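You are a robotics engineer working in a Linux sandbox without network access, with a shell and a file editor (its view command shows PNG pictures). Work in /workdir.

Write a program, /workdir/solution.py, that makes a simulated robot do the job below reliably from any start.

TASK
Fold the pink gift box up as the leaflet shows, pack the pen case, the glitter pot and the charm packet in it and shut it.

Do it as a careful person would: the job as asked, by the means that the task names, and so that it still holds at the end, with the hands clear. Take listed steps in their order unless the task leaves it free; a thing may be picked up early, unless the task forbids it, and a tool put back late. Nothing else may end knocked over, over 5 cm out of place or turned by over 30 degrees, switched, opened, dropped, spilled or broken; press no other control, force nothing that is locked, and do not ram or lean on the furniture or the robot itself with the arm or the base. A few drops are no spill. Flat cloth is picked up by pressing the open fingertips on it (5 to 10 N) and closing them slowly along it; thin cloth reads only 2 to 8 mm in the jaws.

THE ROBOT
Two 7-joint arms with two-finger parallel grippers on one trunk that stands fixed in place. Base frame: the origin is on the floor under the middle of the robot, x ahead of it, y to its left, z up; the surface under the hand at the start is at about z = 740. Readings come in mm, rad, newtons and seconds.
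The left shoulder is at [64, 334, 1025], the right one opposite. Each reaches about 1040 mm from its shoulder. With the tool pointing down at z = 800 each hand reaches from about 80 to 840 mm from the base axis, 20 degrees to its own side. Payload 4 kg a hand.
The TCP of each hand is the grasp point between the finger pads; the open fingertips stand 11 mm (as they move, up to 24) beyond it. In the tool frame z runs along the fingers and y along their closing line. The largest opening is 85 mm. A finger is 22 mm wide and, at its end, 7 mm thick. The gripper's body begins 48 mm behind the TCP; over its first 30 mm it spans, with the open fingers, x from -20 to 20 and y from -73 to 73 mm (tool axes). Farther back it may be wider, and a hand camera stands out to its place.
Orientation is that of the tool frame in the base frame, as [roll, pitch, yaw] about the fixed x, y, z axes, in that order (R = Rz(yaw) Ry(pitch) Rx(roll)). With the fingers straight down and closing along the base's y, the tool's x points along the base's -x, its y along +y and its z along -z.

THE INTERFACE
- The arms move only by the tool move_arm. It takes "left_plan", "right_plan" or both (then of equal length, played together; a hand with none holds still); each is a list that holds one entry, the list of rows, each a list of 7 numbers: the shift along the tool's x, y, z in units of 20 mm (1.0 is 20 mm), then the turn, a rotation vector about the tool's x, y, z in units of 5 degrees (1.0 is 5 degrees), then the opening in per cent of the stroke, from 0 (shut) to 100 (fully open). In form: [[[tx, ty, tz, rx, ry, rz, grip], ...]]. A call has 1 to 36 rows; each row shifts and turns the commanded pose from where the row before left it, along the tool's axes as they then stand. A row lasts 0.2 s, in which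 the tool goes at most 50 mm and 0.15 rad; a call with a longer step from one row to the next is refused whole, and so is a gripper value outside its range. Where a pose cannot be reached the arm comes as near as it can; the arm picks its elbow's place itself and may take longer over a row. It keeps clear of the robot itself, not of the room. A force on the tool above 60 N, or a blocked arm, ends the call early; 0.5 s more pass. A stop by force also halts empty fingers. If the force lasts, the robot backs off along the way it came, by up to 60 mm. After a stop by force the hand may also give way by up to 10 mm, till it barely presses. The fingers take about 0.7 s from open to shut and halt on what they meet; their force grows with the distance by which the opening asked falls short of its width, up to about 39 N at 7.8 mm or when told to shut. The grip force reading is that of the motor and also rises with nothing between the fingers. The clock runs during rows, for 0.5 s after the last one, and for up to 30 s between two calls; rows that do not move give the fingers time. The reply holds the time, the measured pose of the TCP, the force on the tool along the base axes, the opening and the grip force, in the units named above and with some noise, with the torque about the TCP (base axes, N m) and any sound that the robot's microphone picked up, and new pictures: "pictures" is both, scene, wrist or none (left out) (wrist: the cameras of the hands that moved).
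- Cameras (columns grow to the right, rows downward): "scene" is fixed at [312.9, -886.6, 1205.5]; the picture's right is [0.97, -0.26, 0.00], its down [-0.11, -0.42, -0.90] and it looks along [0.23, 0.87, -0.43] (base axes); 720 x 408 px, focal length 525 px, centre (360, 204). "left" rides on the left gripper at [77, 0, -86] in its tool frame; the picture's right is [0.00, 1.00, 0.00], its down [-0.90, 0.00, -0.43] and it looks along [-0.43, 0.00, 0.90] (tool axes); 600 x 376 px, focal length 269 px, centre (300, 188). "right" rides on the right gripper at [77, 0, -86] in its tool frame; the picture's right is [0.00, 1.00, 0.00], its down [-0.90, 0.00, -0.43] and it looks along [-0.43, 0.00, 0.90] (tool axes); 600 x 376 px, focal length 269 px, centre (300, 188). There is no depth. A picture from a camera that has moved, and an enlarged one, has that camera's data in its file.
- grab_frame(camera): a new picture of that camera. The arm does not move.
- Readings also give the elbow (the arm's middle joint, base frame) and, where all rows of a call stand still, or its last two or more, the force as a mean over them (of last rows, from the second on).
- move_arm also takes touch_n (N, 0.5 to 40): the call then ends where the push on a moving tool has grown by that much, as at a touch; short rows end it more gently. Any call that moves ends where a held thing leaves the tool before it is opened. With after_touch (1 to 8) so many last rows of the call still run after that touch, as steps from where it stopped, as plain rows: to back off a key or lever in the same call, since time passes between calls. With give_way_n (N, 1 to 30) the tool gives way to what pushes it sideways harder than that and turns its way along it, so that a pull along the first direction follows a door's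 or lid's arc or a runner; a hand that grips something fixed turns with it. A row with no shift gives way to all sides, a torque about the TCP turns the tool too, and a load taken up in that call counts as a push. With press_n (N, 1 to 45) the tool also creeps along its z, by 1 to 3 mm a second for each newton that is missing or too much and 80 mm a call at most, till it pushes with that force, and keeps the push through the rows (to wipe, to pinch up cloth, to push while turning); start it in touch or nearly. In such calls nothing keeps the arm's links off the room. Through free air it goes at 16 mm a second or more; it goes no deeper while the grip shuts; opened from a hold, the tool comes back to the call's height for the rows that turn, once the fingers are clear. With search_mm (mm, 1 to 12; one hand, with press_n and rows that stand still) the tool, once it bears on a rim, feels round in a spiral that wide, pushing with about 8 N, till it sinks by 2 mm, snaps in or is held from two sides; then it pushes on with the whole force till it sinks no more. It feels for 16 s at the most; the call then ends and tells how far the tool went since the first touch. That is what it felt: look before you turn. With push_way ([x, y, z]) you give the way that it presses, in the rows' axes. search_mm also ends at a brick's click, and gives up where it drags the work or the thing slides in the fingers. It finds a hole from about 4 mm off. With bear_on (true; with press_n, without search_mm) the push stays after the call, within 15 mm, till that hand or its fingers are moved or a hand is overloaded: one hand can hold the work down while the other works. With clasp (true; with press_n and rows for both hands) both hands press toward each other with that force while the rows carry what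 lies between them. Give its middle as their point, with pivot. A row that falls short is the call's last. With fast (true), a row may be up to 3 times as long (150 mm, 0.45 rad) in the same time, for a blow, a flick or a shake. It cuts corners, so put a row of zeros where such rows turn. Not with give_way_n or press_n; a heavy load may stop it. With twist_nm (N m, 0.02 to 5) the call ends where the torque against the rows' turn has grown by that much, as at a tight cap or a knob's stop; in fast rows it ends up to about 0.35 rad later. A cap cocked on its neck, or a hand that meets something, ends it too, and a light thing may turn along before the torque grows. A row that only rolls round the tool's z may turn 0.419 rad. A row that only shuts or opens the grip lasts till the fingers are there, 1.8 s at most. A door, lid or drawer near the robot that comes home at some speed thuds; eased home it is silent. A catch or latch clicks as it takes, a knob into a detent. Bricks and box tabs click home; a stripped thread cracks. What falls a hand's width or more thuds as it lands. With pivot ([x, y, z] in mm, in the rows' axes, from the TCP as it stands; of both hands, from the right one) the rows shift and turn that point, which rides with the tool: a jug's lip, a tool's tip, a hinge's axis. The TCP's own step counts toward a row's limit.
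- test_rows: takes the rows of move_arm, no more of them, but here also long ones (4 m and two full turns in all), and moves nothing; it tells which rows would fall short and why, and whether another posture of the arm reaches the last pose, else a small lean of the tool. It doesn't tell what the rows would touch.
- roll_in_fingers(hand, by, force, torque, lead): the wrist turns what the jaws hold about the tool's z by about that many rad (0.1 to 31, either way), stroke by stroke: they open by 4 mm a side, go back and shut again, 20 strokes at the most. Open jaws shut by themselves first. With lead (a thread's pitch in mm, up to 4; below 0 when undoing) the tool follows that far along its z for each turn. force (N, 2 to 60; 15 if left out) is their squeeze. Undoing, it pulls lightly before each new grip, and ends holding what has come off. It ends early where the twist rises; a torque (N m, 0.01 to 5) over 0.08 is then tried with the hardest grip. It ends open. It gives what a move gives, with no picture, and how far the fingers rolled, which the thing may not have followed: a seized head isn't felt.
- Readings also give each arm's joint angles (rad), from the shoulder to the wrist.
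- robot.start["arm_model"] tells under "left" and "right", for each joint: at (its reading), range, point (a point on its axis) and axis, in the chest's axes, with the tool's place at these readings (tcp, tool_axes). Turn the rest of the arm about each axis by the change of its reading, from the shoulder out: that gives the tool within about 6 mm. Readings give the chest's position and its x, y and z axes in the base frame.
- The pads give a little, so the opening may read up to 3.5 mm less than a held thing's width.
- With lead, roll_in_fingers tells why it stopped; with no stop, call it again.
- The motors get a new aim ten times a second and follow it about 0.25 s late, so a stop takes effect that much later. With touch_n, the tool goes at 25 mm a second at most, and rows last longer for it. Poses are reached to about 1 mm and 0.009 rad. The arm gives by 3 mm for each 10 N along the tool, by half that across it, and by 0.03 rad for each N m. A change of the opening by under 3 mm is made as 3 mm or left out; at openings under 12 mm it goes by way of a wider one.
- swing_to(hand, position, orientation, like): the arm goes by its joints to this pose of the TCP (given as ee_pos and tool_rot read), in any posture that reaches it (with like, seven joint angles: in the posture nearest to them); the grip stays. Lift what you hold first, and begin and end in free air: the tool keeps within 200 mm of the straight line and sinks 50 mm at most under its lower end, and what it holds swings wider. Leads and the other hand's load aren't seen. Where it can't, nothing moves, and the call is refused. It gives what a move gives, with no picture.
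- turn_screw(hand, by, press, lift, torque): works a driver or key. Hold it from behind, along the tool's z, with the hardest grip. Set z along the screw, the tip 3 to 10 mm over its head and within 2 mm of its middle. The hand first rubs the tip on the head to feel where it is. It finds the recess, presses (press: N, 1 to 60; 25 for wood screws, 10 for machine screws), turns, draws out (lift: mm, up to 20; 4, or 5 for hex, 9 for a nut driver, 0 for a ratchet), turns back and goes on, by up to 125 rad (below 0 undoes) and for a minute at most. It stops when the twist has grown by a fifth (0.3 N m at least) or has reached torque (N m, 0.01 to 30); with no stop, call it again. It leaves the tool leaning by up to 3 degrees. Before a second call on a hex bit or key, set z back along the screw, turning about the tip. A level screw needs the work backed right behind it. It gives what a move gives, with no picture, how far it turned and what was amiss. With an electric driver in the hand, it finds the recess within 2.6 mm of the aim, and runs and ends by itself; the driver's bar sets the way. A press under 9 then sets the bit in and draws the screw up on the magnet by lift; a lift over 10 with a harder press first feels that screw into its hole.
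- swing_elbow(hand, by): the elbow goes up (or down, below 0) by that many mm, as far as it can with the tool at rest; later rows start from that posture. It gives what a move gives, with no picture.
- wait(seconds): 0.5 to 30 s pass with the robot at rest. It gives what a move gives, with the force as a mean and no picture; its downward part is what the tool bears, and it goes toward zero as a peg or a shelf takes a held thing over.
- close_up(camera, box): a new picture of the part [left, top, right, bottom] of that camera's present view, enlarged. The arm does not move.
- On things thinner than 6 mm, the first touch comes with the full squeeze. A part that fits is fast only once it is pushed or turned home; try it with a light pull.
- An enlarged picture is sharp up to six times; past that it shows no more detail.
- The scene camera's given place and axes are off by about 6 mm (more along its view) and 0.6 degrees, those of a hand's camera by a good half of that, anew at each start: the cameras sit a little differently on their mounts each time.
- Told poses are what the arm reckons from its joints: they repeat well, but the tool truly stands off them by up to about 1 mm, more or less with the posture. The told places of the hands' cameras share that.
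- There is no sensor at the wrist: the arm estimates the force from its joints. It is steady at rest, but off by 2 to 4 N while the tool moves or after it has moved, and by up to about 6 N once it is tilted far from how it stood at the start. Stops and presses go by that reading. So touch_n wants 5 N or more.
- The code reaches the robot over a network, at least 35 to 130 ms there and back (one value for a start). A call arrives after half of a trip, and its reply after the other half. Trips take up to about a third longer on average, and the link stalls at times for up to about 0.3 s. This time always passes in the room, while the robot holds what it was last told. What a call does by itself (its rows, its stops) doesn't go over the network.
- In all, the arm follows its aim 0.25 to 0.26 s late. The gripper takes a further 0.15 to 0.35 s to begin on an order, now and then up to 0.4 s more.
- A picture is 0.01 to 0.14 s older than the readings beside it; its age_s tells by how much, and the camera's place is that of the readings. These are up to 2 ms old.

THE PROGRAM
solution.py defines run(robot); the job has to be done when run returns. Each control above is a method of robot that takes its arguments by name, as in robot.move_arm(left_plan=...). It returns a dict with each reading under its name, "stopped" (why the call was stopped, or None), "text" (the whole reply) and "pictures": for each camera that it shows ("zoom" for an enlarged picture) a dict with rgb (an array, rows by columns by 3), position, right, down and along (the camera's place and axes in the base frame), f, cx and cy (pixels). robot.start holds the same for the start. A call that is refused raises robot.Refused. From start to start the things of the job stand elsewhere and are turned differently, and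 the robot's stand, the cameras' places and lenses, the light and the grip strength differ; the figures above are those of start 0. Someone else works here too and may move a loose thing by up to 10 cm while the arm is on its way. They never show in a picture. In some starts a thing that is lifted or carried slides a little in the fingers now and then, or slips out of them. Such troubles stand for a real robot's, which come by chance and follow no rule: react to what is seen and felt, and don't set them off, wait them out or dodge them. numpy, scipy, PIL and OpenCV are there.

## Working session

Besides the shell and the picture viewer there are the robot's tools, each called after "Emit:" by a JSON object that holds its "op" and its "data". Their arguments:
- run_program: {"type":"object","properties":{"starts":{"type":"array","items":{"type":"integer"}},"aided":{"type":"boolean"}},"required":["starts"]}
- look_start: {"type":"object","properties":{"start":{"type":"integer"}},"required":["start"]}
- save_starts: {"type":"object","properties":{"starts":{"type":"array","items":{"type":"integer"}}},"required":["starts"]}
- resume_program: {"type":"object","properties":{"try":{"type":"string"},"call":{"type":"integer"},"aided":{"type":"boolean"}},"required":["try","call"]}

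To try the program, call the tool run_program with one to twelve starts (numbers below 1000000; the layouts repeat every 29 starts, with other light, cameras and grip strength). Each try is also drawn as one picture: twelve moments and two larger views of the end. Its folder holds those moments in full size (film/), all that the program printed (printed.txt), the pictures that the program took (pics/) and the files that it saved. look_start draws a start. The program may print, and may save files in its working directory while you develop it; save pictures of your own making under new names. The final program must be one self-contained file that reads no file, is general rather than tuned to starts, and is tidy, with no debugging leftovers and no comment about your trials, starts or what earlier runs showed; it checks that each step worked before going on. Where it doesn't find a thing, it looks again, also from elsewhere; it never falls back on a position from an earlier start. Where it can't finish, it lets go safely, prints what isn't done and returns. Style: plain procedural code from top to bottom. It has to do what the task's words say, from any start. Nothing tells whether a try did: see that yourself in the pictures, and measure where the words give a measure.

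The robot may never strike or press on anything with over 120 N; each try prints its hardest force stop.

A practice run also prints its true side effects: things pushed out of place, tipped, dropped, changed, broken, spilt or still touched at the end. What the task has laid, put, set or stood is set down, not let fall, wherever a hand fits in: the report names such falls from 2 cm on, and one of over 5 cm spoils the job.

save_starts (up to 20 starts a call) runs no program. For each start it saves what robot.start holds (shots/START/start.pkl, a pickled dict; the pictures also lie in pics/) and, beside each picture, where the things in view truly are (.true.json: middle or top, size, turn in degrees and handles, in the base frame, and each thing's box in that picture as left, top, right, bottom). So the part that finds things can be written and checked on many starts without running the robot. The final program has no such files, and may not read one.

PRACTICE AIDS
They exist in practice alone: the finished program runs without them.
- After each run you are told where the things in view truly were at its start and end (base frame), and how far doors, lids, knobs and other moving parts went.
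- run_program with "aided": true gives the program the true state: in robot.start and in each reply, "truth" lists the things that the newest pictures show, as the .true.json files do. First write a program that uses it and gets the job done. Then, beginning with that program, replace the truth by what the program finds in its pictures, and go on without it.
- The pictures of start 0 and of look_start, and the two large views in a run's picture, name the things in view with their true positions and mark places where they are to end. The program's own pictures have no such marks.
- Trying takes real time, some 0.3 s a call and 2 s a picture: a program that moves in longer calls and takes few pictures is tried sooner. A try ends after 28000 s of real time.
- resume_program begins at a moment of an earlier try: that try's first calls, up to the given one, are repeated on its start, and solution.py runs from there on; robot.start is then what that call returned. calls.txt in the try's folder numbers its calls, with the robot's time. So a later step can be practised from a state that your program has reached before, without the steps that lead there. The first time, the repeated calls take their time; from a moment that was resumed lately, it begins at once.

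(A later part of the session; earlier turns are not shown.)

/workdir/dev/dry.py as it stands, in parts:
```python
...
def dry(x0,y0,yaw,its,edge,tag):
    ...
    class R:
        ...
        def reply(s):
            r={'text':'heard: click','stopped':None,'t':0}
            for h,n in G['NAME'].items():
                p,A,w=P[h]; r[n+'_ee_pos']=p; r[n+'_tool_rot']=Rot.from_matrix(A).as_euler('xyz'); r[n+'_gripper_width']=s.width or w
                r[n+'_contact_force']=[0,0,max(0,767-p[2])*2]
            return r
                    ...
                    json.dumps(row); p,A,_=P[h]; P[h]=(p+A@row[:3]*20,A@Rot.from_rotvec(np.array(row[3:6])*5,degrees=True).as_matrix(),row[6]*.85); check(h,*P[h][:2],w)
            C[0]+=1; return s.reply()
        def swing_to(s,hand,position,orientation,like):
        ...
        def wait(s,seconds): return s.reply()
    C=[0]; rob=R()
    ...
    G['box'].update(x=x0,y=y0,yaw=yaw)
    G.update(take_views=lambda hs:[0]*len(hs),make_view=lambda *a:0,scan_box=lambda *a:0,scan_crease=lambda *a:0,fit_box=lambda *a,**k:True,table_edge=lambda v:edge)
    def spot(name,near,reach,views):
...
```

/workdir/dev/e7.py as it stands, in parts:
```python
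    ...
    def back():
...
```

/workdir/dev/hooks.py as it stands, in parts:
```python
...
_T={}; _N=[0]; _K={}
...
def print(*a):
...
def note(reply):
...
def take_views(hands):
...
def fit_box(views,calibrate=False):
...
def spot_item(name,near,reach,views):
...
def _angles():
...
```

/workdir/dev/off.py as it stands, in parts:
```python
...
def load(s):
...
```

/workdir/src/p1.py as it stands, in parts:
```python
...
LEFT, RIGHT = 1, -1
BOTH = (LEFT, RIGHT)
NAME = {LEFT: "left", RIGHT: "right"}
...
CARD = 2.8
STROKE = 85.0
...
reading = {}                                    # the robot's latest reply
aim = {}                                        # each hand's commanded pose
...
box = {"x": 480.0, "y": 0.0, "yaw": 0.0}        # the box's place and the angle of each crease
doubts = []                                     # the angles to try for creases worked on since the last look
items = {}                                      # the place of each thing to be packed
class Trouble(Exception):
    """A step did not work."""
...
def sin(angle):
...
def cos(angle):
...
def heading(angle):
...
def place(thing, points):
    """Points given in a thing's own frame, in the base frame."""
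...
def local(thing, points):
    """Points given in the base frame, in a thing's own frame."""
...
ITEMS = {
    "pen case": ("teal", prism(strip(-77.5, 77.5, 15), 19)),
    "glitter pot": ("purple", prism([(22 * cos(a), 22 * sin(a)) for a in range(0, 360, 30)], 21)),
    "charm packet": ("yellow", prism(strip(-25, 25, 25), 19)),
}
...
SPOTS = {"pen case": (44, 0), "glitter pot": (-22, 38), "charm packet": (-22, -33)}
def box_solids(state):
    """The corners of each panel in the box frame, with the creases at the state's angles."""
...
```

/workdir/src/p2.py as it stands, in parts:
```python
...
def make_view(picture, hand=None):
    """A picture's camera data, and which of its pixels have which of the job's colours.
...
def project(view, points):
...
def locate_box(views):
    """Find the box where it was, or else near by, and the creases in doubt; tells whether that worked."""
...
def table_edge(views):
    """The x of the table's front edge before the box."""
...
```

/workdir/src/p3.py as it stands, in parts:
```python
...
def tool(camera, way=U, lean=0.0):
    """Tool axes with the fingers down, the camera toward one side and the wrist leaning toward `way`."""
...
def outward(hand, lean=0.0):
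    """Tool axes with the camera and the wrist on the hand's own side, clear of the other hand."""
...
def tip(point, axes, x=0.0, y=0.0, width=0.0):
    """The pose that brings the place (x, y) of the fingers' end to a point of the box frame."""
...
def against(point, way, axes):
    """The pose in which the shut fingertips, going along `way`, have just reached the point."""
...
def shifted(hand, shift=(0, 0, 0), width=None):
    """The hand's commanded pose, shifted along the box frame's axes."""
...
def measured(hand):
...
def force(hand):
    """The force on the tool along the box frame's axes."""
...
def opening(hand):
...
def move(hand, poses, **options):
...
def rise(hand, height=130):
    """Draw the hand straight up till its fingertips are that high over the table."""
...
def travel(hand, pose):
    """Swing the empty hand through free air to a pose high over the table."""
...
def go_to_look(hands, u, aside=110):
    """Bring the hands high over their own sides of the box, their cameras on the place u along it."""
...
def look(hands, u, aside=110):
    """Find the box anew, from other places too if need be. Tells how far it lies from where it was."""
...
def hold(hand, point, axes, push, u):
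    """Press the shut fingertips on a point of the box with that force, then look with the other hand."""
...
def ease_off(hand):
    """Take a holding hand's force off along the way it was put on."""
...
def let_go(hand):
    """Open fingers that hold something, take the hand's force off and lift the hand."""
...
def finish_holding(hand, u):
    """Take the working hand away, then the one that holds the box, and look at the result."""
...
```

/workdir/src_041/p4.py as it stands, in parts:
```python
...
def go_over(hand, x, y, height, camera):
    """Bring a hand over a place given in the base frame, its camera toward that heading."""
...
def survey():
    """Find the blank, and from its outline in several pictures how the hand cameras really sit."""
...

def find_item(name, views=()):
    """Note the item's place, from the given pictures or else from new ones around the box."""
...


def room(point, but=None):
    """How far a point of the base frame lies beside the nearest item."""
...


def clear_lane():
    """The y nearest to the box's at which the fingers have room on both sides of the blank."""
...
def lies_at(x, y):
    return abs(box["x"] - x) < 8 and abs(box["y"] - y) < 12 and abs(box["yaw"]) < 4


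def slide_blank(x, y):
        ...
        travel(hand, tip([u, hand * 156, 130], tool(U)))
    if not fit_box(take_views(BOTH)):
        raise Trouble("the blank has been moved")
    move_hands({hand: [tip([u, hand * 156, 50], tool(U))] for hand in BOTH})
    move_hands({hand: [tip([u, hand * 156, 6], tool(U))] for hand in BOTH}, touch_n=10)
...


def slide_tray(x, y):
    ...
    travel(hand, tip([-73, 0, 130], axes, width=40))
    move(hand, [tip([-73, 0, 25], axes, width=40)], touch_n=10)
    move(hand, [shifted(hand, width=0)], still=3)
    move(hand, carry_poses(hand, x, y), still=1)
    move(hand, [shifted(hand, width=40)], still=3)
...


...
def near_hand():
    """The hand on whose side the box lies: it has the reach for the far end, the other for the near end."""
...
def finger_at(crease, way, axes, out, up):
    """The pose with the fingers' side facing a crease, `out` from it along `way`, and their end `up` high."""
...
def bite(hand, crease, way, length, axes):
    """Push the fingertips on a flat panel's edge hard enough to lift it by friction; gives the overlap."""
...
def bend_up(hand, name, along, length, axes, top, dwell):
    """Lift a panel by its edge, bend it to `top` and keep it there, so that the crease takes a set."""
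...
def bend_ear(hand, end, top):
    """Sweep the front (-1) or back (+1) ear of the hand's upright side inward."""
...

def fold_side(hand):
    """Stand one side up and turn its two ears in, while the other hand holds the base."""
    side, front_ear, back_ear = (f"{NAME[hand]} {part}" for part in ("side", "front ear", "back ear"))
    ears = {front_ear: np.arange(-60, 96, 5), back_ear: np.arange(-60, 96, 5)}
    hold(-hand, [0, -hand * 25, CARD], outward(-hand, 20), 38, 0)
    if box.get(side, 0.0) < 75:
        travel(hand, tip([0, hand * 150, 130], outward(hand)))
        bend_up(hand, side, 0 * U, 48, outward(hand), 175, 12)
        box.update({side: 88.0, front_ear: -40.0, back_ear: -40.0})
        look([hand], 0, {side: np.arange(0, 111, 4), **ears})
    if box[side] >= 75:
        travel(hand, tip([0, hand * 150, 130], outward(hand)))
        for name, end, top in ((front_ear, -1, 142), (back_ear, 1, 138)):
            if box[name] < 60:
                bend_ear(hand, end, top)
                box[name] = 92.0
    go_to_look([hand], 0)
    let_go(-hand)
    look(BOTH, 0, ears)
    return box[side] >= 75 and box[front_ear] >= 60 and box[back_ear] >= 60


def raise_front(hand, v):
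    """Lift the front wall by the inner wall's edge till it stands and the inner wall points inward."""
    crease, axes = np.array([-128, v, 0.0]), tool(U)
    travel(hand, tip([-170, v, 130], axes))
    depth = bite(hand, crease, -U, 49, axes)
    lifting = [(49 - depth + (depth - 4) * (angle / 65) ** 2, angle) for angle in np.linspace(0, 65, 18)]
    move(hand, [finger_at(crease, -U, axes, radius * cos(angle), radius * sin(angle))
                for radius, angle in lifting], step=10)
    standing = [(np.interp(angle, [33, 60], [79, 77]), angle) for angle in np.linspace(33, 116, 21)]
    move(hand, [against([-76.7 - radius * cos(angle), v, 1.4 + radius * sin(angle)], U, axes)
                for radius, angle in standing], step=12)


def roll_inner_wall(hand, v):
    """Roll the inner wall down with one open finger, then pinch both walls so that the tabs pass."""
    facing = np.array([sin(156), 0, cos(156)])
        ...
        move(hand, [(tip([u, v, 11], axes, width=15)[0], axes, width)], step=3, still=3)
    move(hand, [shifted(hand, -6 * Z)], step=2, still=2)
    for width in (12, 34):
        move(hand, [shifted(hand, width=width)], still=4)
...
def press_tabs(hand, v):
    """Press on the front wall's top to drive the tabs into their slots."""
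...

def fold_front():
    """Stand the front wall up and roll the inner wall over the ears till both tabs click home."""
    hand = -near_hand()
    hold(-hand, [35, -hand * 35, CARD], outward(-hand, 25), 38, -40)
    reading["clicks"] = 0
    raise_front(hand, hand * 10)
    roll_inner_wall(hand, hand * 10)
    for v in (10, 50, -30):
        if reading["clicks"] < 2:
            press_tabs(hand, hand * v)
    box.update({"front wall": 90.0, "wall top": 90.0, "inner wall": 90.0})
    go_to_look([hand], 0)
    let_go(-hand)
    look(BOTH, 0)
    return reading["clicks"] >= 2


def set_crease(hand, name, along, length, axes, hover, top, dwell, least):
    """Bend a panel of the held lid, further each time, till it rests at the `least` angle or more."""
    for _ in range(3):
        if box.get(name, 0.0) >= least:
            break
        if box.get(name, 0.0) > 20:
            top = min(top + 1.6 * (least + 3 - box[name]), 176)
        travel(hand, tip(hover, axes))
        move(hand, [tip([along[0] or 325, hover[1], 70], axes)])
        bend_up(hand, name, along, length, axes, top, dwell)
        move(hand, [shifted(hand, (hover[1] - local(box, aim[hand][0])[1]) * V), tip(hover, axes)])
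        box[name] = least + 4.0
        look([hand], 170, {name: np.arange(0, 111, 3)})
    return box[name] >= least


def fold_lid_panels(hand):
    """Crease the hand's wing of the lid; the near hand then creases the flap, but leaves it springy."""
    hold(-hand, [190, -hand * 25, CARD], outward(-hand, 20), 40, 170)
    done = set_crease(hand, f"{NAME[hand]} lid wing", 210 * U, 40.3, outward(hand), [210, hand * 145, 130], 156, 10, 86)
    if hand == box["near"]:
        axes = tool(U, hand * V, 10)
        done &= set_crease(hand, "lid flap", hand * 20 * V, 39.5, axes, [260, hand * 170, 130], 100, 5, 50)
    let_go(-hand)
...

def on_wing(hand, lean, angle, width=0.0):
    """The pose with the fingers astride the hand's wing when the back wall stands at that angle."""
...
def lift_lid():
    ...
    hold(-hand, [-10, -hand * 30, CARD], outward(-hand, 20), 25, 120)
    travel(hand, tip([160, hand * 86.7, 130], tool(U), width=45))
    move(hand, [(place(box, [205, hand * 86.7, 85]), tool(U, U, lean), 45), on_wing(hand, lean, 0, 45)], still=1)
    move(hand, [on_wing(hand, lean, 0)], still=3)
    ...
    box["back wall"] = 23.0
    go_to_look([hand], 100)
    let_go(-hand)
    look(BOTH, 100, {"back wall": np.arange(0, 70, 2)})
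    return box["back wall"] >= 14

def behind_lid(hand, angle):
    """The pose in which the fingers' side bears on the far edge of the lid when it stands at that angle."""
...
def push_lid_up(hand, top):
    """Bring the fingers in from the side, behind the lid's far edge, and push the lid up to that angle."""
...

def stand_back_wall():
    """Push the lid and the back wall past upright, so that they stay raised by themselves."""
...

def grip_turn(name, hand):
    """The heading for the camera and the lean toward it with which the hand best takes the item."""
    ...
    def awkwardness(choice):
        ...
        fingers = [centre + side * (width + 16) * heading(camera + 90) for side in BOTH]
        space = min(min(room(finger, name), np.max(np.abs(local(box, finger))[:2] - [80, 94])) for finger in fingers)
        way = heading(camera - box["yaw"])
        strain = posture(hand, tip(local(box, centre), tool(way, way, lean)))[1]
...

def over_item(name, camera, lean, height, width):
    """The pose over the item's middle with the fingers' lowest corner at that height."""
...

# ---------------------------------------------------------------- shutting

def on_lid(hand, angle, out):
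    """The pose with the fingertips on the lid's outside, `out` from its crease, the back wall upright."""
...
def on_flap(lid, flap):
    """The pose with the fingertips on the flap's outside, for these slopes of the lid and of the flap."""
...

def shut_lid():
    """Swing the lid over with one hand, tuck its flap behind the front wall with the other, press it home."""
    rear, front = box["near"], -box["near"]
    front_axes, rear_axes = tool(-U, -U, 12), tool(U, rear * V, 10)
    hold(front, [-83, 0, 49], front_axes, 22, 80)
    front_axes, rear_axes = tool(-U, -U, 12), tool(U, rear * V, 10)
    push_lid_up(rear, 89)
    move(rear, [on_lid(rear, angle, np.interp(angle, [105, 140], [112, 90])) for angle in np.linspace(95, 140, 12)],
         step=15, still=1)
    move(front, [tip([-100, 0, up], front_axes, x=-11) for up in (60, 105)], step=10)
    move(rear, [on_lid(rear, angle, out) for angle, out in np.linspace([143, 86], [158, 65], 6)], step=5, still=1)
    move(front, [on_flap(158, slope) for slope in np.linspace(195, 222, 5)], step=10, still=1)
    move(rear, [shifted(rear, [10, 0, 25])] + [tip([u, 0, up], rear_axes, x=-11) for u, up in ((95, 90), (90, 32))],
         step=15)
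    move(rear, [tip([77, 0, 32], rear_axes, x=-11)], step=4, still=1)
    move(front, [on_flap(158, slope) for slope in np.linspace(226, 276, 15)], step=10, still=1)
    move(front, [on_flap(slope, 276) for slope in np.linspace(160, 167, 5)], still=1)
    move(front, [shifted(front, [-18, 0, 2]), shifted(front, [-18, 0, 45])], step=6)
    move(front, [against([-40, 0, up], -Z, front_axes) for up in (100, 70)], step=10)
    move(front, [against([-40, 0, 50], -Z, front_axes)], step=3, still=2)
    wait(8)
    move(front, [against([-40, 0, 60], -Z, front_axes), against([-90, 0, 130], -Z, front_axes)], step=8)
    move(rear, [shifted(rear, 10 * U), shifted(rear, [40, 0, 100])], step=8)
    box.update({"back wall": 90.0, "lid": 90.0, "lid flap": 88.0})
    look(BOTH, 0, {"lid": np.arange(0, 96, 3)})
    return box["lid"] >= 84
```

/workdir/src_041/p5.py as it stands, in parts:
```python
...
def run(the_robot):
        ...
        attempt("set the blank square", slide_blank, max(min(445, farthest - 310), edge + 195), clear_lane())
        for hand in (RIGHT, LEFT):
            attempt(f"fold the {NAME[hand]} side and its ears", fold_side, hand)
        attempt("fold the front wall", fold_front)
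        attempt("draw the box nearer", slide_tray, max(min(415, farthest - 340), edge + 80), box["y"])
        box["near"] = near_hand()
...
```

```bash
cd /workdir && python3 - <<'E'
def sub(f,a,b):
    s=open(f).read(); assert s.count(a)==1,(f,a,s.count(a)); open(f,'w').write(s.replace(a,b))
def block(f,start,end,new):
    s=open(f).read(); a=s.index(start); b=s.index(end,a+1) if end else len(s); open(f,'w').write(s[:a]+new+s[b:])
p4='src/p4.py'
block(p4,'def find_item(','def room(','''def find_item(name, views):
    """Note the item's place, from the given pictures or else from new ones around the box."""
    near = items.get(name, {"x": box["x"], "y": box["y"], "yaw": 0.0})
    found = spot_item(name, near, 550, views)
    side = LEFT if near["y"] > box["y"] else RIGHT
    lookouts = [(hand, x, box["y"] + hand * y, hand * camera) for hand in (side, -side)
                for x, y, camera in ((400, 280, 0), (520, 250, 0), (470, 260, -60), (330, 330, 20), (480, 380, -30))]
    for hand, x, y, camera in [(side, near["x"] - 20, near["y"], 0)] * (name in items) + lookouts:
        if not found:
            if np.linalg.norm(aim[-hand][0][:2] - [x, y]) < 280:
                go_to_look([-hand], 0, 300)
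            go_over(hand, x, y, 250, camera)
            found = spot_item(name, {**near, "x": x, "y": y}, 400, take_views([hand]))
    if not found:
        raise Trouble(f"the {name} is not to be found")
    items[name] = found


''')
sub(p4,'''    return abs(box["x"] - x) < 8 and abs(box["y"] - y) < 12 and abs(box["yaw"]) < 4
''','''    return abs(box["x"] - x) < 10 and abs(box["y"] - y) < 15 and abs(box["yaw"]) < 5
''')
sub(p4,'''    if not fit_box(take_views(BOTH)):
        raise Trouble("the blank has been moved")
''','''    expected = place(box, [100, 0, 0])
    if not fit_box(take_views(BOTH)) or np.linalg.norm(place(box, [100, 0, 0]) - expected) > 15:
        raise Trouble("the blank has been moved")
''')
sub(p4,'''    move(hand, [tip([-73, 0, 25], axes, width=40)], touch_n=10)
    move(hand, [shifted(hand, width=0)], still=3)
''','''    move(hand, [tip([-73, 0, 30], axes, width=40)], touch_n=10)
    move(hand, [shifted(hand, width=0)], still=3)
    if opening(hand) < 2:
        raise Trouble("the front wall is not in the fingers")
''')
block(p4,'def fold_side(','def roll_inner_wall(','''def fold_side(hand):
    """Stand one side up and turn its two ears in, while the other hand holds the base."""
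    side, front_ear, back_ear = (f"{NAME[hand]} {part}" for part in ("side", "front ear", "back ear"))
    ears = [{ear: range(-60, 96, 5)} for ear in (front_ear, back_ear)]
    hold(-hand, [0, -hand * 25, CARD], outward(-hand, 20), 38, 0)
    if box.get(side, 0.0) < 75:
        doubts.extend([{side: range(0, 111, 4)}, *ears])
        travel(hand, tip([0, hand * 150, 130], outward(hand)))
        bend_up(hand, side, 0 * U, 48, outward(hand), 175, 12)
        box.update({side: 88.0, front_ear: -40.0, back_ear: -40.0})
        look([hand], 0)
    if box[side] >= 75:
        doubts.extend(ears)
        travel(hand, tip([0, hand * 150, 130], outward(hand)))
        for ear, end, top in ((front_ear, -1, 142), (back_ear, 1, 138)):
            if box[ear] < 60:
                bend_ear(hand, end, top)
                box[ear] = 92.0
    finish_holding(hand, 0)
    return box[side] >= 75 and box[front_ear] >= 60 and box[back_ear] >= 60


def raise_front(hand, v):
    """Lift the front wall by the inner wall's edge till it stands and the inner wall points inward."""
    crease, axes = np.array([-128, v, 0.0]), tool(U)
    travel(hand, tip([-170, v, 130], axes))
    if box.get("front wall", 0.0) < 25:
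        depth = bite(hand, crease, -U, 49, axes)
        lifting = [(49 - depth + (depth - 4) * (angle / 65) ** 2, angle) for angle in np.linspace(0, 65, 18)]
        move(hand, [finger_at(crease, -U, axes, radius * cos(angle), radius * sin(angle))
                    for radius, angle in lifting], step=10)
    standing = [(np.interp(angle, [33, 60], [79, 77]), angle) for angle in np.linspace(33, 116, 21)]
    move(hand, [against([-76.7 - radius * cos(angle), v, 1.4 + radius * sin(angle)], U, axes)
                for radius, angle in standing], step=12)


''')
sub(p4,'''    move(hand, [shifted(hand, -6 * Z)], step=2, still=2)
''','''    if opening(hand) < 2:
        raise Trouble("the front wall is not in the fingers")
    move(hand, [shifted(hand, -6 * Z)], step=2, still=2)
''')
block(p4,'def fold_front(','def on_wing(','''def fold_front():
    """Stand the front wall up and roll the inner wall over the ears till both tabs click home."""
    hand = -near_hand()
    hold(-hand, [35, -hand * 35, CARD], outward(-hand, 25), 38, -40)
    doubts.append({"front wall": range(0, 91, 15), "wall top": (0, 45, 90), "inner wall": (0, 20, 90)})
    raise_front(hand, hand * 10)
    roll_inner_wall(hand, hand * 10)
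    for v in (10, 50, -30):
        if reading["clicks"] < 2:
            press_tabs(hand, hand * v)
    box.update({"front wall": 90.0, "wall top": 90.0, "inner wall": 90.0})
    finish_holding(hand, 0)
    return reading["clicks"] >= 2 and box["front wall"] >= 75


def set_crease(hand, name, along, length, axes, way_in, top, dwell, least):
    """Bend a panel of the held lid, further each time, till it rests at the `least` angle or more."""
    for _ in range(3):
        if box.get(name, 0.0) >= least:
            break
        if box.get(name, 0.0) > 20:
            top = min(top + 1.6 * (least + 3 - box[name]), 176)
        doubts.append({name: range(0, 111, 3)})
        travel(hand, tip(way_in[0], axes))
        move(hand, [tip(point, axes) for point in way_in[1:]])
        bend_up(hand, name, along, length, axes, top, dwell)
        move(hand, [tip(point, axes) for point in way_in[::-1]])
        box[name] = least + 4.0
        look([hand], 170)
    return box[name] >= least


def fold_lid_panels(hand, with_flap):
    """Crease the hand's wing of the lid till it stands, and perhaps the flap, which is left springy."""
    wing = f"{NAME[hand]} lid wing"
    hold(-hand, [190, -hand * 25, CARD], outward(-hand, 20), 40, 170)
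    way_in = [(210, hand * 145, 130), (210, hand * 145, 70)]
    done = set_crease(hand, wing, 210 * U, 40.3, outward(hand), way_in, 166, 10, 86)
    if with_flap:
        way_in = [(260, hand * 170, 130), (320, hand * 170, 70)]
        done &= set_crease(hand, "lid flap", hand * 20 * V, 39.5, tool(U, hand * V, 10), way_in, 100, 5, 50)
    doubts.append({wing: range(0, 111, 3)})
    finish_holding(hand, 130)
    return done and box[wing] >= 86


''')
sub(p4,'''    travel(hand, tip([160, hand * 86.7, 130], tool(U), width=45))
''','''    doubts.append({"back wall": range(0, 70, 2)})
    travel(hand, tip([160, hand * 86.7, 130], tool(U), width=45))
''')
sub(p4,'''    go_to_look([hand], 100)
    let_go(-hand)
    look(BOTH, 100, {"back wall": np.arange(0, 70, 2)})
''','''    finish_holding(hand, 100)
''')
block(p4,'def stand_back_wall(','def grip_turn(','''def hold_rim(hand):
    """Hold the box by the front wall's outer rim, where the hand is out of the lid's way."""
    hold(hand, [-83, 0, 49], tool(-U, -U, 12), 22, 80)


def stand_back_wall():
    """Push the lid and the back wall past upright, so that they stay raised by themselves."""
    hand = near_hand()
    hold_rim(-hand)
    doubts.append({"back wall": range(0, 100, 2)})
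    push_lid_up(hand, 98)
    wait(8)
    move(hand, [behind_lid(hand, angle) for angle in np.linspace(90, 34, 7)], step=30)
    move(hand, [shifted(hand, [12, 0, 20]), shifted(hand, [12, hand * 170, 20]),
                tip([220, hand * 190, 200], aim[hand][1])])
    box["back wall"] = 44.0
    finish_holding(hand, 80)
    return box["back wall"] >= 30


# ---------------------------------------------------------------- packing

''')
sub(p4,'''        space = min(min(room(finger, name), np.max(np.abs(local(box, finger))[:2] - [80, 94])) for finger in fingers)
''','''        walls = [abs(np.max(np.abs(local(box, finger))[:2] - [74, 92])) - 4 for finger in fingers]
        space = min(*walls, *(room(finger, name) for finger in fingers))
''')
block(p4,'def over_item(','# ---------------------------------------------------------------- shutting','''def gripping(point, camera, lean, width):
    """The pose with the fingers' lowest corner as high as the point, and their middle over it."""
    way = heading(camera - box["yaw"])
    return tip(point + 11 * abs(sin(lean)) * Z, tool(way, way, lean), width=width)


def pick(name, hand):
    """Look at the item from close by and grip it. Gives the tool's lean."""
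    width = 2 * ITEMS[name][1][:, 1].max()

    def over(height, gap):
        return gripping(local(box, place(items[name], height * Z)), camera, lean, gap)

    for _ in range(4):
        camera, lean = grip_turn(name, hand)
        travel(hand, over(150, STROKE))
        views = take_views([hand])
        move(hand, [over(65, STROKE)], still=1)
        views += take_views([hand])
        found = spot_item(name, items[name], 80, views)
        if found and np.hypot(found["x"] - items[name]["x"], found["y"] - items[name]["y"]) < 12:
            break
        move(hand, [over(200, STROKE)], still=1)
        find_item(name, take_views([hand]))
    else:
        raise Trouble(f"the {name} does not keep its place")
    if len(ITEMS[name][1]) == 8:
        camera += (found["yaw"] - camera + 45) % 90 - 45
    items[name] = found
    move(hand, [over(60, width + 22), over(34, width + 22)], still=2)
    move(hand, [over(5, width + 22)], touch_n=10)
    move(hand, [(*over(5, width)[:2], width - 8)], still=4)
    if abs(opening(hand) - width + 2) > 5:
        raise Trouble(f"the {name} is not in the fingers")
    return lean


def holds(hand):
    return opening(hand) > aim[hand][2] + 2.5


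def set_down(hand, pose):
    """Lower what is held till it bears, and let go of it there, unless it met something higher up."""
    try:
        move(hand, [pose], touch_n=8)
    except Trouble:
        if aim[hand][0][2] - pose[0][2] > 14:
            raise
    move(hand, [shifted(hand, width=pose[2] + 17)], still=4)
    move(hand, [shifted(hand, 70 * Z)], step=15)


def carry_in(name, hand, lean):
    """Carry the gripped item in from the side, past the lid's wing, and set it on the box's floor.

    Where that fails, it is put back."""
    length, half_width, _ = ITEMS[name][1].max(axis=0)
    camera = -hand * 90 * (length > half_width)
    origin = aim[hand]

    def at(u, v, height):
        return *gripping(np.array([u, v, 5 + height]), box["yaw"] + camera, lean, 2 * half_width)[:2], origin[2]

    u, v, _ = local(box, place(items[name], [0, 0, 0]))
    way = [shifted(hand, 62 * Z)]
    if abs(v) > 90:
        way += [shifted(hand, [0, hand * max(190 - abs(v), 0), 62]), at(20, hand * 190, 62)]
    try:
        move(hand, way, step=25, still=1)
        look([-hand], 0, 200)
        way.append(at(*SPOTS[name], 62))
        move(hand, way[-1:], step=25, still=1)
        if not holds(hand):
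            raise Trouble(f"the {name} has slipped from the fingers")
        set_down(hand, at(*SPOTS[name], CARD - 1.5))
    except Trouble:
        if holds(hand):
            move(hand, way[::-1], step=25)
            set_down(hand, origin)
        raise
    x, y, _ = place(box, [*SPOTS[name], 0])
    items[name] = {"x": x, "y": y, "yaw": box["yaw"] + camera}


def lies_packed(name):
    """Whether the item lies within the box's walls and leaves room for the lid's wings."""
    corners = local(box, place(items[name], ITEMS[name][1]))
    return np.all(np.abs(corners[:, :2] - [1, 0]) < [73, 82])


def pack(name):
    """Put one item at its place on the box's floor, and see that it lies there."""
    hand = LEFT if items[name]["y"] > box["y"] else RIGHT
    go_to_look([-hand], 0, 200)
    carry_in(name, hand, pick(name, hand))
    views = take_views([hand])
    rise(hand, 200)
    views += take_views(BOTH)
    if not locate_box(views):
        look(BOTH, 0)
    find_item(name, views)
    return lies_packed(name)


''')
block(p4,'def shut_lid(',None,'''def shut_lid():
    """Swing the lid over with one hand, tuck its flap behind the front wall with the other, press it home."""
    rear = near_hand()
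    front = -rear
    hold_rim(front)
    front_axes, rear_axes = tool(-U, -U, 12), tool(U, rear * V, 10)
    doubts.extend([{"back wall": range(10, 91, 10), "lid": range(0, 91, 6)}, {"lid flap": range(48, 91, 6)}])
    push_lid_up(rear, 89)
    move(rear, [on_lid(rear, angle, np.interp(angle, [105, 140], [112, 90])) for angle in np.linspace(95, 140, 12)],
         step=15, still=1)
    ease_off(front)
    move(front, [tip([-100, 0, up], front_axes, x=-11) for up in (60, 105)], step=10)
    move(rear, [on_lid(rear, angle, out) for angle, out in np.linspace([143, 86], [158, 65], 6)], step=5, still=1)
    move(front, [on_flap(158, slope) for slope in np.linspace(195, 222, 5)], step=10, still=1)
    move(rear, [shifted(rear, [10, 0, 25])] + [tip([u, 0, up], rear_axes, x=-11) for u, up in ((95, 90), (90, 32))],
         step=15)
    move(rear, [tip([77, 0, 32], rear_axes, x=-11)], step=4, still=1)
    move(front, [on_flap(158, slope) for slope in np.linspace(226, 276, 15)], step=10, still=1)
    move(front, [on_flap(slope, 276) for slope in np.linspace(160, 167, 5)], still=1)
    move(front, [shifted(front, [-18, 0, 2]), shifted(front, [-18, 0, 45])], step=6)
    move(front, [against([-40, 0, up], -Z, front_axes) for up in (100, 70)], step=10)
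    move(front, [against([-40, 0, 50], -Z, front_axes)], step=3, still=2)
    wait(8)
    move(front, [against([-40, 0, 60], -Z, front_axes), against([-90, 0, 130], -Z, front_axes)], step=8)
    move(rear, [shifted(rear, 10 * U), shifted(rear, [40, 0, 100])], step=8)
    box.update({"back wall": 90.0, "lid": 90.0, "lid flap": 88.0})
    look(BOTH, 0)
    return box["back wall"] + box["lid"] >= 172


''')
open('src/p5.py','w').write('''# ---------------------------------------------------------------- the job

def attempt(what, step, *arguments):
    """Do a step, and do it again from a fresh look until its own check passes."""
    for _ in range(3):
        try:
            if step(*arguments):
                return
            print(f"{what}: not right yet")
        except Trouble as trouble:
            print(f"{what}: {trouble}")
            clear_hands()
            look(BOTH, 60)
    raise Trouble(f"could not {what}")


def clear_hands():
    """Let go with both hands and lift them, as far as that can be done."""
    for hand in BOTH:
        try:
            let_go(hand)
            rise(hand, 200)
        except Trouble as trouble:
            print(f"the {NAME[hand]} hand could not be lifted clear: {trouble}")


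def run(the_robot):
    global robot
    robot = the_robot
    note(robot.start)
    aim.update({hand: measured(hand) for hand in BOTH})
    try:
        views = survey()
        edge = table_edge(views)
        for name in ITEMS:
            find_item(name, views[2:])
        farthest = place(box, np.vstack(box_solids(box)))[:, 0].max()
        lane = clear_lane()
        for hand in (RIGHT, LEFT):
            if hand == RIGHT:
                attempt("set the blank square", slide_blank, max(min(445, farthest - 310), edge + 195), lane)
            attempt(f"fold the {NAME[hand]} side and its ears", fold_side, hand)
        attempt("fold the front wall", fold_front)
        near = max(min(415, farthest - 340), edge + 80), lane
        attempt("draw the box nearer", slide_tray, *near)
        hand = near_hand()
        attempt("crease one wing of the lid", fold_lid_panels, -hand, False)
        attempt("crease the other wing and the flap", fold_lid_panels, hand, True)
        attempt("lift the lid", lift_lid)
        attempt("stand the back wall up", stand_back_wall)
        for name in ITEMS:
            attempt(f"pack the {name}", pack, name)
        attempt("set the box square", slide_tray, *near)
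        attempt("shut the lid", shut_lid)
    except Trouble as trouble:
        print(f"Not done: {trouble}")
        clear_hands()
''')
sub('src/p5.py','''        for hand in (RIGHT, LEFT):
            if hand == RIGHT:
                attempt("set the blank square", slide_blank, max(min(445, farthest - 310), edge + 195), lane)
''','''        attempt("set the blank square", slide_blank, max(min(445, farthest - 310), edge + 195), lane)
        for hand in (RIGHT, LEFT):
''')
E
cat >> dev/hooks.py <<'E'
# scene snapshots and true state during chosen steps
_W=[None,0]
def _snap(tag):
    r=robot.grab_frame(camera='scene'); p=r['pictures']['scene']; T={}
    for e in r.get('truth',[]) or []: T[e['name'].replace('pink gift box ','')]=e
    _T.update(T); _W[1]+=1
    c=project(make_view(p),place(box,[[20,0,70]]))[0].astype(int); im=np.pad(p['rgb'],((150,150),(150,150),(0,0)))[c[1]+150-85:c[1]+150+65,c[0]+150-110:c[0]+150+110]
    cv2.imwrite(f's{_W[1]:02d}.png',cv2.resize(im[...,::-1],None,fx=1.8,fy=1.8,interpolation=cv2.INTER_CUBIC))
    b=T.get('pink gift box'); pos=(*(local(box,b['centre'])[:2]).round(0),round(b['yaw']+90-box['yaw'])) if b else ''
    print(f"   s{_W[1]} {tag} t={reading['t']:.0f}",*pos,_angles(),'F',force(1).round(0),force(-1).round(0))
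import sys as _sys
_mh=move_hands
def move_hands(paths,**k):
    f=_sys._getframe(1)
    if f.f_code.co_name=='move': f=f.f_back
    try: _mh(paths,**k)
    finally:
        if f.f_code.co_name in _SNAP: _snap(f'{f.f_code.co_name}:{f.f_lineno-f.f_code.co_firstlineno}')
_SNAP=('shut_lid','push_lid_up')
_pick=pick
def pick(name,hand):
    r=_pick(name,hand); print('   gripped',name,round(opening(hand),1),'lean',r); return r
E
sed -i 's/scan_crease=lambda/locate_box=lambda v:True,scan_creases=lambda/' dev/dry.py; sed -i "s/s.width or w$/s.width or w or 5/" dev/dry.py; grep -n "s.width or" dev/dry.py | cut -c1-200; bash dev/mk.sh; python3 dev/reg.py box 040 041
```

```text
21:                p,A,w=P[h]; r[n+'_ee_pos']=p; r[n+'_tool_rot']=Rot.from_matrix(A).as_euler('xyz'); r[n+'_gripper_width']=s.width or w or 5
040_start12 1:-0.3,-1.5,0.3 5:-0.0,-1.5,0.1 6:0.0,-1.4,0.3 7:-0.1,-1.1,0.3 8:-0.8,-1.2,0.1 9:-0.5,-1.0,0.4 10:-0.8,-0.9,0.3 11:-0.7,-1.5,0.4 12:-0.9,-0.8,0.3 13:-1.0,-0.5,0.1 14:-1.0,-1.2,0.3 15:0.2,-1.7,0.3 16:1.5,-2.2,0.5 17:1.3,-2.8,0.5 18:0.7,-2.1,0.4 19:0.8,-1.8,0.1 20:0.8,-1.6,0.2 21:1.5,-1.8,-0.0 22:1.2,-1.4,0.0 23:1.5,-2.0,0.4 24:0.6,-1.4,0.3 25:-0.2,-2.1,-0.1 26:0.2,-1.6,0.3 40:-0.6,-1.5,0.3 53:-0.1,-1.5,0.3 66:-0.3,-1.5,0.3
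041_start1 1:1.0,0.5,-0.2 5:1.3,0.2,-0.2 6:-3.7,4.6,19.1 7:-3.9,4.2,19.1 8:-3.9,3.8,19.4 9:-4.3,4.3,19.0 10:-4.3,5.0,18.9 11:-4.6,4.1,18.9 12:-4.2,3.9,18.9 13:-5.0,4.6,18.9 14:-4.1,3.2,18.9 15:-13.8,6.7,16.6 16:1.8,0.1,0.3 17:1.6,-0.6,0.0 18:1.9,0.2,-0.1 19:2.7,0.2,-0.2 20:2.7,0.2,-0.2 21:1.7,0.1,-0.2 22:2.7,0.5,-0.3 23:2.7,0.5,-0.3 24:1.6,0.4,-0.5 25:3.4,0.5,-0.5 26:3.4,0.5,-0.5 27:2.3,0.0,-0.5 28:2.6,0.3,-0.3 29:2.0,-0.7,0.1 30:1.6,-0.2,-0.1 31:1.8,-0.1,-0.2 32:0.8,-0.7,-0.1 34:0.8,-0.1,-0.1 39:0.5,-0.1,0.0 43:-0.2,-0.1,0.0 46:-0.1,-0.2,0.0 49:-0.4,-0.2,0.0 51:1.5,-0.5,-0.4 52:BAD 53:BAD 54:BAD 55:BAD 56:BAD 57:BAD 58:BAD 59:BAD 60:BAD 61:BAD 62:BAD 63:BAD
041_start9 1:1.4,-0.5,0.2 2:1.1,-0.4,0.2 3:1.1,-0.7,0.2
```

```bash
cd /workdir && time python3 dev/dry.py 1 9 12 3 2>&1 | cut -c1-700; python3 - <<'E'
import json
for s in range(15):
    T={e['name']:e for c in('scene','left','right') for e in json.load(open(f'/workdir/shots/{s}/pics/000_{c}.true.json'))['things']}
    b=T['pink gift box']; print(s,b['centre'][:2],b['yaw']+90,[(T[n]['centre'][:2],T[n]['yaw']) for n in('pen case','glitter pot','charm packet') if n in T])
E
```

```text
1 (554.0, -119.0, -36.0) calls 314 {}
9 (450.0, 100.0, 36.0) calls 314 {}
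12 (439.0, -52.0, -4.0) calls 303 {}
3 (399.0, -90.0, 6.0) calls 314 {}
0 [453.0, -145.0] -14.0 [([521.0, 144.0], -24.0), ([384.0, -390.0], -68.0), ([494.0, -411.0], -113.0)]
1 [554.0, -119.0] -36.0 [([566.0, 242.0], 111.0), ([425.0, -336.0], -88.0), ([525.0, -341.0], -82.0)]
2 [547.0, -166.0] 30.0 [([506.0, 144.0], -78.0), ([423.0, -399.0], -92.0), ([538.0, -403.0], -88.0)]
3 [399.0, -90.0] 6.0 [([470.0, 241.0], 104.0), ([359.0, -302.0], -95.0), ([428.0, -294.0], -98.0)]
4 [472.0, 29.0] 17.0 [([482.0, 355.0], -17.0), ([391.0, -180.0], -102.0), ([504.0, -225.0], -102.0)]
5 [438.0, 44.0] 12.0 [([439.0, 346.0], -63.0), ([320.0, -188.0], -91.0), ([454.0, -182.0], -114.0)]
6 [594.0, 44.0] -24.0 [([573.0, 338.0], -44.0), ([467.0, -228.0], -118.0), ([594.0, -262.0], -88.0)]
7 [502.0, -21.0] -31.0 [([375.0, 339.0], 111.0), ([402.0, -236.0], -114.0), ([480.0, -255.0], -58.0)]
8 [469.0, -149.0] -19.0 [([497.0, 142.0], 52.0), ([380.0, -391.0], -57.0), ([473.0, -405.0], -92.0)]
9 [450.0, 100.0] 36.0 [([421.0, 348.0], -72.0), ([417.0, -193.0], -94.0), ([542.0, -189.0], -79.0)]
10 [450.0, 78.0] -15.0 [([478.0, 390.0], -48.0), ([395.0, -187.0], -80.0), ([491.0, -214.0], -99.0)]
11 [394.0, -50.0] -11.0 [([343.0, 191.0], -143.0), ([369.0, -388.0], -101.0), ([449.0, -416.0], -107.0)]
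12 [439.0, -52.0] -4.0 [([464.0, 223.0], -73.0), ([401.0, -352.0], -89.0), ([472.0, -328.0], -71.0)]
13 [433.0, 1.0] -13.0 [([350.0, 359.0], 175.0), ([336.0, -205.0], -76.0), ([428.0, -223.0], -77.0)]
14 [401.0, 5.0] -10.0 [([432.0, 288.0], -160.0), ([368.0, -254.0], -70.0), ([469.0, -225.0], -103.0)]
real	0m29.253s
user	0m29.239s
sys	0m0.185s
```

Emit:
{"op": "run_program", "data": {"starts": [9,6,0], "aided": true}}

```text
start 9: the program ran to its end; ended at 117 s after 48 calls; force stops 0; side effects: none; picture: runs/042_start9/film.png
truly, at the start (base frame, mm): pink gift box middle [450.0, 100.0, 741.0], turned -54.0 degrees; pen case middle [421.0, 348.0, 749.0], turned -72.0 degrees; pink gift box inside top [452.0, 101.0, 743.0], turned -54.0 degrees; glitter pot middle [417.0, -193.0, 750.0], turned -94.0 degrees; charm packet middle [542.0, -189.0, 749.0], turned -79.0 degrees; pink gift box right front ear middle [434.0, -54.0, 741.0], turned to -0.0 degrees (shut 90.0, open 0.0); pink gift box left back ear middle [465.0, 252.0, 741.0], turned to 0.0 degrees (shut 90.0, open 0.0); pink gift box right side middle [518.0, 6.0, 741.0], turned to 0.0 degrees (shut 90.0, open 0.0); pink gift box left lid wing middle [551.0, 301.0, 741.0], turned to 0.0 degrees (shut 90.0, open 0.0); pink gift box back wall middle [532.0, 158.0, 741.0], turned to -0.0 degrees (shut 90.0, open 0.0); pink gift box left side middle [383.0, 194.0, 741.0], turned to 0.0 degrees (shut 90.0, open 0.0); pink gift box lid middle [610.0, 214.0, 741.0], turned to 0.0 degrees (shut 90.0, open 0.0); pink gift box wall top middle [346.0, 25.0, 741.0], turned to -0.0 degrees (shut 90.0, open 0.0); pink gift box inner wall middle [324.0, 10.0, 741.0], turned to -0.0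 degrees (shut 90.0, open 0.0); pink gift box front wall middle [368.0, 41.0, 741.0], turned to -0.0 degrees (shut 90.0, open 0.0); pink gift box right back ear middle [599.0, 64.0, 741.0], turned to 0.0 degrees (shut 90.0, open 0.0)
truly, at the end (base frame, mm): pink gift box middle [450.0, 100.0, 741.0], turned -54.0 degrees; pen case middle [421.0, 348.0, 749.0], turned -72.0 degrees; pink gift box inside top [452.0, 101.0, 743.0], turned -54.0 degrees; glitter pot middle [417.0, -193.0, 750.0], turned -94.0 degrees; charm packet middle [542.0, -189.0, 749.0], turned -79.0 degrees; pink gift box right side middle [518.0, 6.0, 741.0], turned to 0.0 degrees (shut 90.0, open 0.0); pink gift box left back ear middle [465.0, 252.0, 741.0], turned to 0.0 degrees (shut 90.0, open 0.0); pink gift box left lid wing middle [551.0, 301.0, 741.0], turned to 0.0 degrees (shut 90.0, open 0.0); pink gift box right front ear middle [434.0, -54.0, 741.0], turned to -0.0 degrees (shut 90.0, open 0.0); pink gift box back wall middle [532.0, 158.0, 741.0], turned to -0.0 degrees (shut 90.0, open 0.0); pink gift box right back ear middle [599.0, 64.0, 741.0], turned to 0.0 degrees (shut 90.0, open 0.0); pink gift box lid middle [610.0, 214.0, 741.0], turned to 0.0 degrees (shut 90.0, open 0.0); pink gift box left side middle [383.0, 194.0, 741.0], turned to 0.0 degrees (shut 90.0, open 0.0); pink gift box front wall middle [368.0, 41.0, 741.0], turned to -0.0 degrees (shut 90.0, open 0.0); pink gift box wall top middle [346.0, 25.0, 741.0], turned to -0.0 degrees (shut 90.0, open 0.0); pink gift box inner wall middle [324.0, 10.0, 741.0], turned to -0.0 degrees (shut 90.0, open 0.0)
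truly, parts that move: pink gift box right front ear turns from 90 (shut) to 0 (open) degrees: -0 at the start, -0 to -0 on the way, -0 at the end; pink gift box left back ear turns from 90 (shut) to 0 (open) degrees: 0 at the start, 0 to 0 on the way, 0 at the end; pink gift box right side turns from 90 (shut) to 0 (open) degrees: 0 at the start, 0 to 0 on the way, 0 at the end; pink gift box left lid wing turns from 90 (shut) to 0 (open) degrees: 0 at the start, 0 to 0 on the way, 0 at the end; pink gift box back wall turns from 90 (shut) to 0 (open) degrees: -0 at the start, -0 to -0 on the way, -0 at the end; pink gift box left side turns from 90 (shut) to 0 (open) degrees: 0 at the start, 0 to 0 on the way, 0 at the end; pink gift box lid turns from 90 (shut) to 0 (open) degrees: 0 at the start, 0 to 0 on the way, 0 at the end; pink gift box wall top turns from 90 (shut) to 0 (open) degrees: -0 at the start, -0 to -0 on the way, -0 at the end

start 6: the program ran to its end; ended at 1164 s after 496 calls; force stops 0; side effects: none; picture: runs/042_start6/film.png
truly, at the start (base frame, mm): pink gift box middle [594.0, 44.0, 741.0], turned -114.0 degrees; pen case middle [573.0, 338.0, 749.0], turned -44.0 degrees; pink gift box inside top [595.0, 43.0, 743.0], turned -114.0 degrees; glitter pot middle [467.0, -228.0, 750.0], turned -118.0 degrees; charm packet middle [594.0, -262.0, 749.0], turned -88.0 degrees; pink gift box left front ear middle [546.0, 191.0, 741.0], turned to -0.0 degrees (shut 90.0, open 0.0); pink gift box inner wall middle [451.0, 106.0, 741.0], turned to 0.0 degrees (shut 90.0, open 0.0); pink gift box wall top middle [476.0, 95.0, 741.0], turned to -0.0 degrees (shut 90.0, open 0.0); pink gift box front wall middle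 [501.0, 84.0, 741.0], turned to -0.0 degrees (shut 90.0, open 0.0); pink gift box left side middle [640.0, 150.0, 741.0], turned to 0.0 degrees (shut 90.0, open 0.0); pink gift box right side middle [547.0, -62.0, 741.0], turned to 0.0 degrees (shut 90.0, open 0.0); pink gift box right back ear middle [639.0, -102.0, 741.0], turned to 0.0 degrees (shut 90.0, open 0.0); pink gift box right front ear middle [453.0, -21.0, 741.0], turned to -0.0 degrees (shut 90.0, open 0.0); pink gift box right lid wing middle [734.0, -132.0, 741.0], turned to 0.0 degrees (shut 90.0, open 0.0); pink gift box left back ear middle [732.0, 110.0, 741.0], turned to 0.0 degrees (shut 90.0, open 0.0); pink gift box back wall middle [686.0, 4.0, 741.0], turned to -0.0 degrees (shut 90.0, open 0.0)
truly, at the end (base frame, mm): pink gift box middle [369.0, 41.0, 741.0], turned -85.0 degrees; pen case middle [420.0, 37.0, 752.0], turned 4.0 degrees; pink gift box inside top [370.0, 41.0, 743.0], turned -85.0 degrees; glitter pot middle [347.0, 79.0, 753.0], turned -114.0 degrees; charm packet middle [351.0, 6.0, 752.0], turned -85.0 degrees; pink gift box lid flap middle [468.0, 49.0, 940.0], turned to 17.0 degrees (shut 90.0, open 0.0); pink gift box left lid wing middle [450.0, 133.0, 853.0], turned to 97.3 degrees (shut 90.0, open 0.0); pink gift box right lid wing middle [463.0, -39.0, 853.0], turned to 89.6 degrees (shut 90.0, open 0.0); pink gift box lid middle [475.0, 50.0, 850.0], turned to 40.5 degrees (shut 90.0, open 0.0); pink gift box left back ear middle [436.0, 111.0, 765.0], turned to 91.4 degrees (shut 90.0, open 0.0); pink gift box right side middle [376.0, -50.0, 766.0], turned to 90.1 degrees (shut 90.0, open 0.0); pink gift box right back ear middle [446.0, -17.0, 765.0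], turned to 92.1 degrees (shut 90.0, open 0.0); pink gift box left side middle [361.0, 132.0, 766.0], turned to 90.1 degrees (shut 90.0, open 0.0); pink gift box wall top middle [295.0, 35.0, 790.0], turned to 88.1 degrees (shut 90.0, open 0.0); pink gift box back wall middle [460.0, 49.0, 760.0], turned to 50.2 degrees (shut 90.0, open 0.0); pink gift box inner wall middle [299.0, 36.0, 766.0], turned to 91.1 degrees (shut 90.0, open 0.0)
truly, parts that move: pink gift box left front ear turns from 90 (shut) to 0 (open) degrees: -0 at the start, -77.3 to 159.7 on the way, 90 at the end; pink gift box inner wall turns from 90 (shut) to 0 (open) degrees: 0 at the start, 0 to 110 on the way, 91.1 at the end; pink gift box wall top turns from 90 (shut) to 0 (open) degrees: -0 at the start, -0 to 97.3 on the way, 88.1 at the end; pink gift box front wall turns from 90 (shut) to 0 (open) degrees: -0 at the start, -0 to 90.7 on the way, 89.4 at the end; pink gift box left side turns from 90 (shut) to 0 (open) degrees: 0 at the start, -0.2 to 160.4 on the way, 90.1 at the end; pink gift box right side turns from 90 (shut) to 0 (open) degrees: 0 at the start, -0.2 to 160.3 on the way, 90.1 at the end; pink gift box right back ear turns from 90 (shut) to 0 (open) degrees: 0 at the start, -77.1 to 169.9 on the way, 92.1 at the end; pink gift box right front ear turns from 90 (shut) to 0 (open) degrees: -0 at the start, -77.1 to 172 on the way, 90 at the end

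start 0: the program ran to its end; ended at 504 s after 226 calls; force stops 0; side effects: none; picture: runs/042_start0/film.png
truly, at the start (base frame, mm): pink gift box middle [453.0, -145.0, 741.0], turned -104.0 degrees; pen case middle [521.0, 144.0, 749.0], turned -24.0 degrees; pink gift box inside top [455.0, -145.0, 743.0], turned -104.0 degrees; glitter pot middle [384.0, -390.0, 750.0], turned -68.0 degrees; charm packet middle [494.0, -411.0, 749.0], turned -113.0 degrees; pink gift box left front ear middle [382.0, -8.0, 741.0], turned to -0.0 degrees (shut 90.0, open 0.0); pink gift box front wall middle [355.0, -120.0, 741.0], turned to -0.0 degrees (shut 90.0, open 0.0); pink gift box wall top middle [329.0, -113.0, 741.0], turned to -0.0 degrees (shut 90.0, open 0.0); pink gift box left side middle [482.0, -33.0, 741.0], turned to 0.0 degrees (shut 90.0, open 0.0); pink gift box inner wall middle [303.0, -106.0, 741.0], turned to 0.0 degrees (shut 90.0, open 0.0); pink gift box left back ear middle [579.0, -58.0, 741.0], turned to 0.0 degrees (shut 90.0, open 0.0); pink gift box right front ear middle [325.0, -231.0, 741.0], turned to -0.0 degrees (shut 90.0, open 0.0); pink gift box back wall middle [551.0, -170.0, 741.0], turned to -0.0 degrees (shut 90.0, open 0.0); pink gift box right side middle [424.0, -257.0, 741.0], turned to 0.0 degrees (shut 90.0, open 0.0); pink gift box right back ear middle [522.0, -282.0, 741.0], turned to 0.0 degrees (shut 90.0, open 0.0); pink gift box right lid wing middle [620.0, -296.0, 741.0], turned to 0.0 degrees (shut 90.0, open 0.0)
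truly, at the end (base frame, mm): pink gift box middle [453.0, -147.0, 741.0], turned -92.0 degrees; pen case middle [521.0, 144.0, 749.0], turned -24.0 degrees; pink gift box inside top [454.0, -147.0, 743.0], turned -92.0 degrees; glitter pot middle [384.0, -390.0, 750.0], turned -68.0 degrees; charm packet middle [494.0, -411.0, 749.0], turned -113.0 degrees; pink gift box left back ear middle [527.0, -86.0, 765.0], turned to 93.4 degrees (shut 90.0, open 0.0); pink gift box left side middle [456.0, -56.0, 766.0], turned to 91.2 degrees (shut 90.0, open 0.0); pink gift box right back ear middle [521.0, -214.0, 765.0], turned to 93.1 degrees (shut 90.0, open 0.0); pink gift box right side middle [449.0, -238.0, 766.0], turned to 91.2 degrees (shut 90.0, open 0.0); pink gift box left front ear middle [390.0, -81.0, 765.0], turned to 104.9 degrees (shut 90.0, open 0.0); pink gift box right front ear middle [384.0, -207.0, 765.0], turned to 104.9 degrees (shut 90.0, open 0.0); pink gift box back wall middle [553.0, -151.0, 742.0], turned to 0.0 degrees (shut 90.0, open 0.0); pink gift box right lid wing middle [647.0, -261.0, 742.0], turned to 0.0 degrees (shut 90.0, open 0.0); pink gift box left lid wing middle [656.0, -50.0, 742.0], turned to 0.0 degrees (shut 90.0, open 0.0); pink gift box inner wall middle [357.0, -143.0, 752.0], turned to 51.9 degrees (shut 90.0, open 0.0); pink gift box lid middle [649.0, -155.0, 742.0], turned to -0.1 degrees (shut 90.0, open 0.0)
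truly, parts that move: pink gift box left front ear turns from 90 (shut) to 0 (open) degrees: -0 at the start, -77.6 to 162.5 on the way, 104.9 at the end; pink gift box front wall turns from 90 (shut) to 0 (open) degrees: -0 at the start, -0 to 90.7 on the way, 10.2 at the end; pink gift box wall top turns from 90 (shut) to 0 (open) degrees: -0 at the start, -0 to 144 on the way, 124.7 at the end; pink gift box left side turns from 90 (shut) to 0 (open) degrees: 0 at the start, -0.1 to 160.5 on the way, 91.2 at the end; pink gift box inner wall turns from 90 (shut) to 0 (open) degrees: 0 at the start, -21.4 to 136.5 on the way, 51.9 at the end; pink gift box left back ear turns from 90 (shut) to 0 (open) degrees: 0 at the start, -77.6 to 157.8 on the way, 93.4 at the end; pink gift box right front ear turns from 90 (shut) to 0 (open) degrees: -0 at the start, -78.6 to 166.4 on the way, 104.9 at the end; pink gift box back wall turns from 90 (shut) to 0 (open) degrees: -0 at the start, -0.1 to 0.3 on the way, 0 at the end
```

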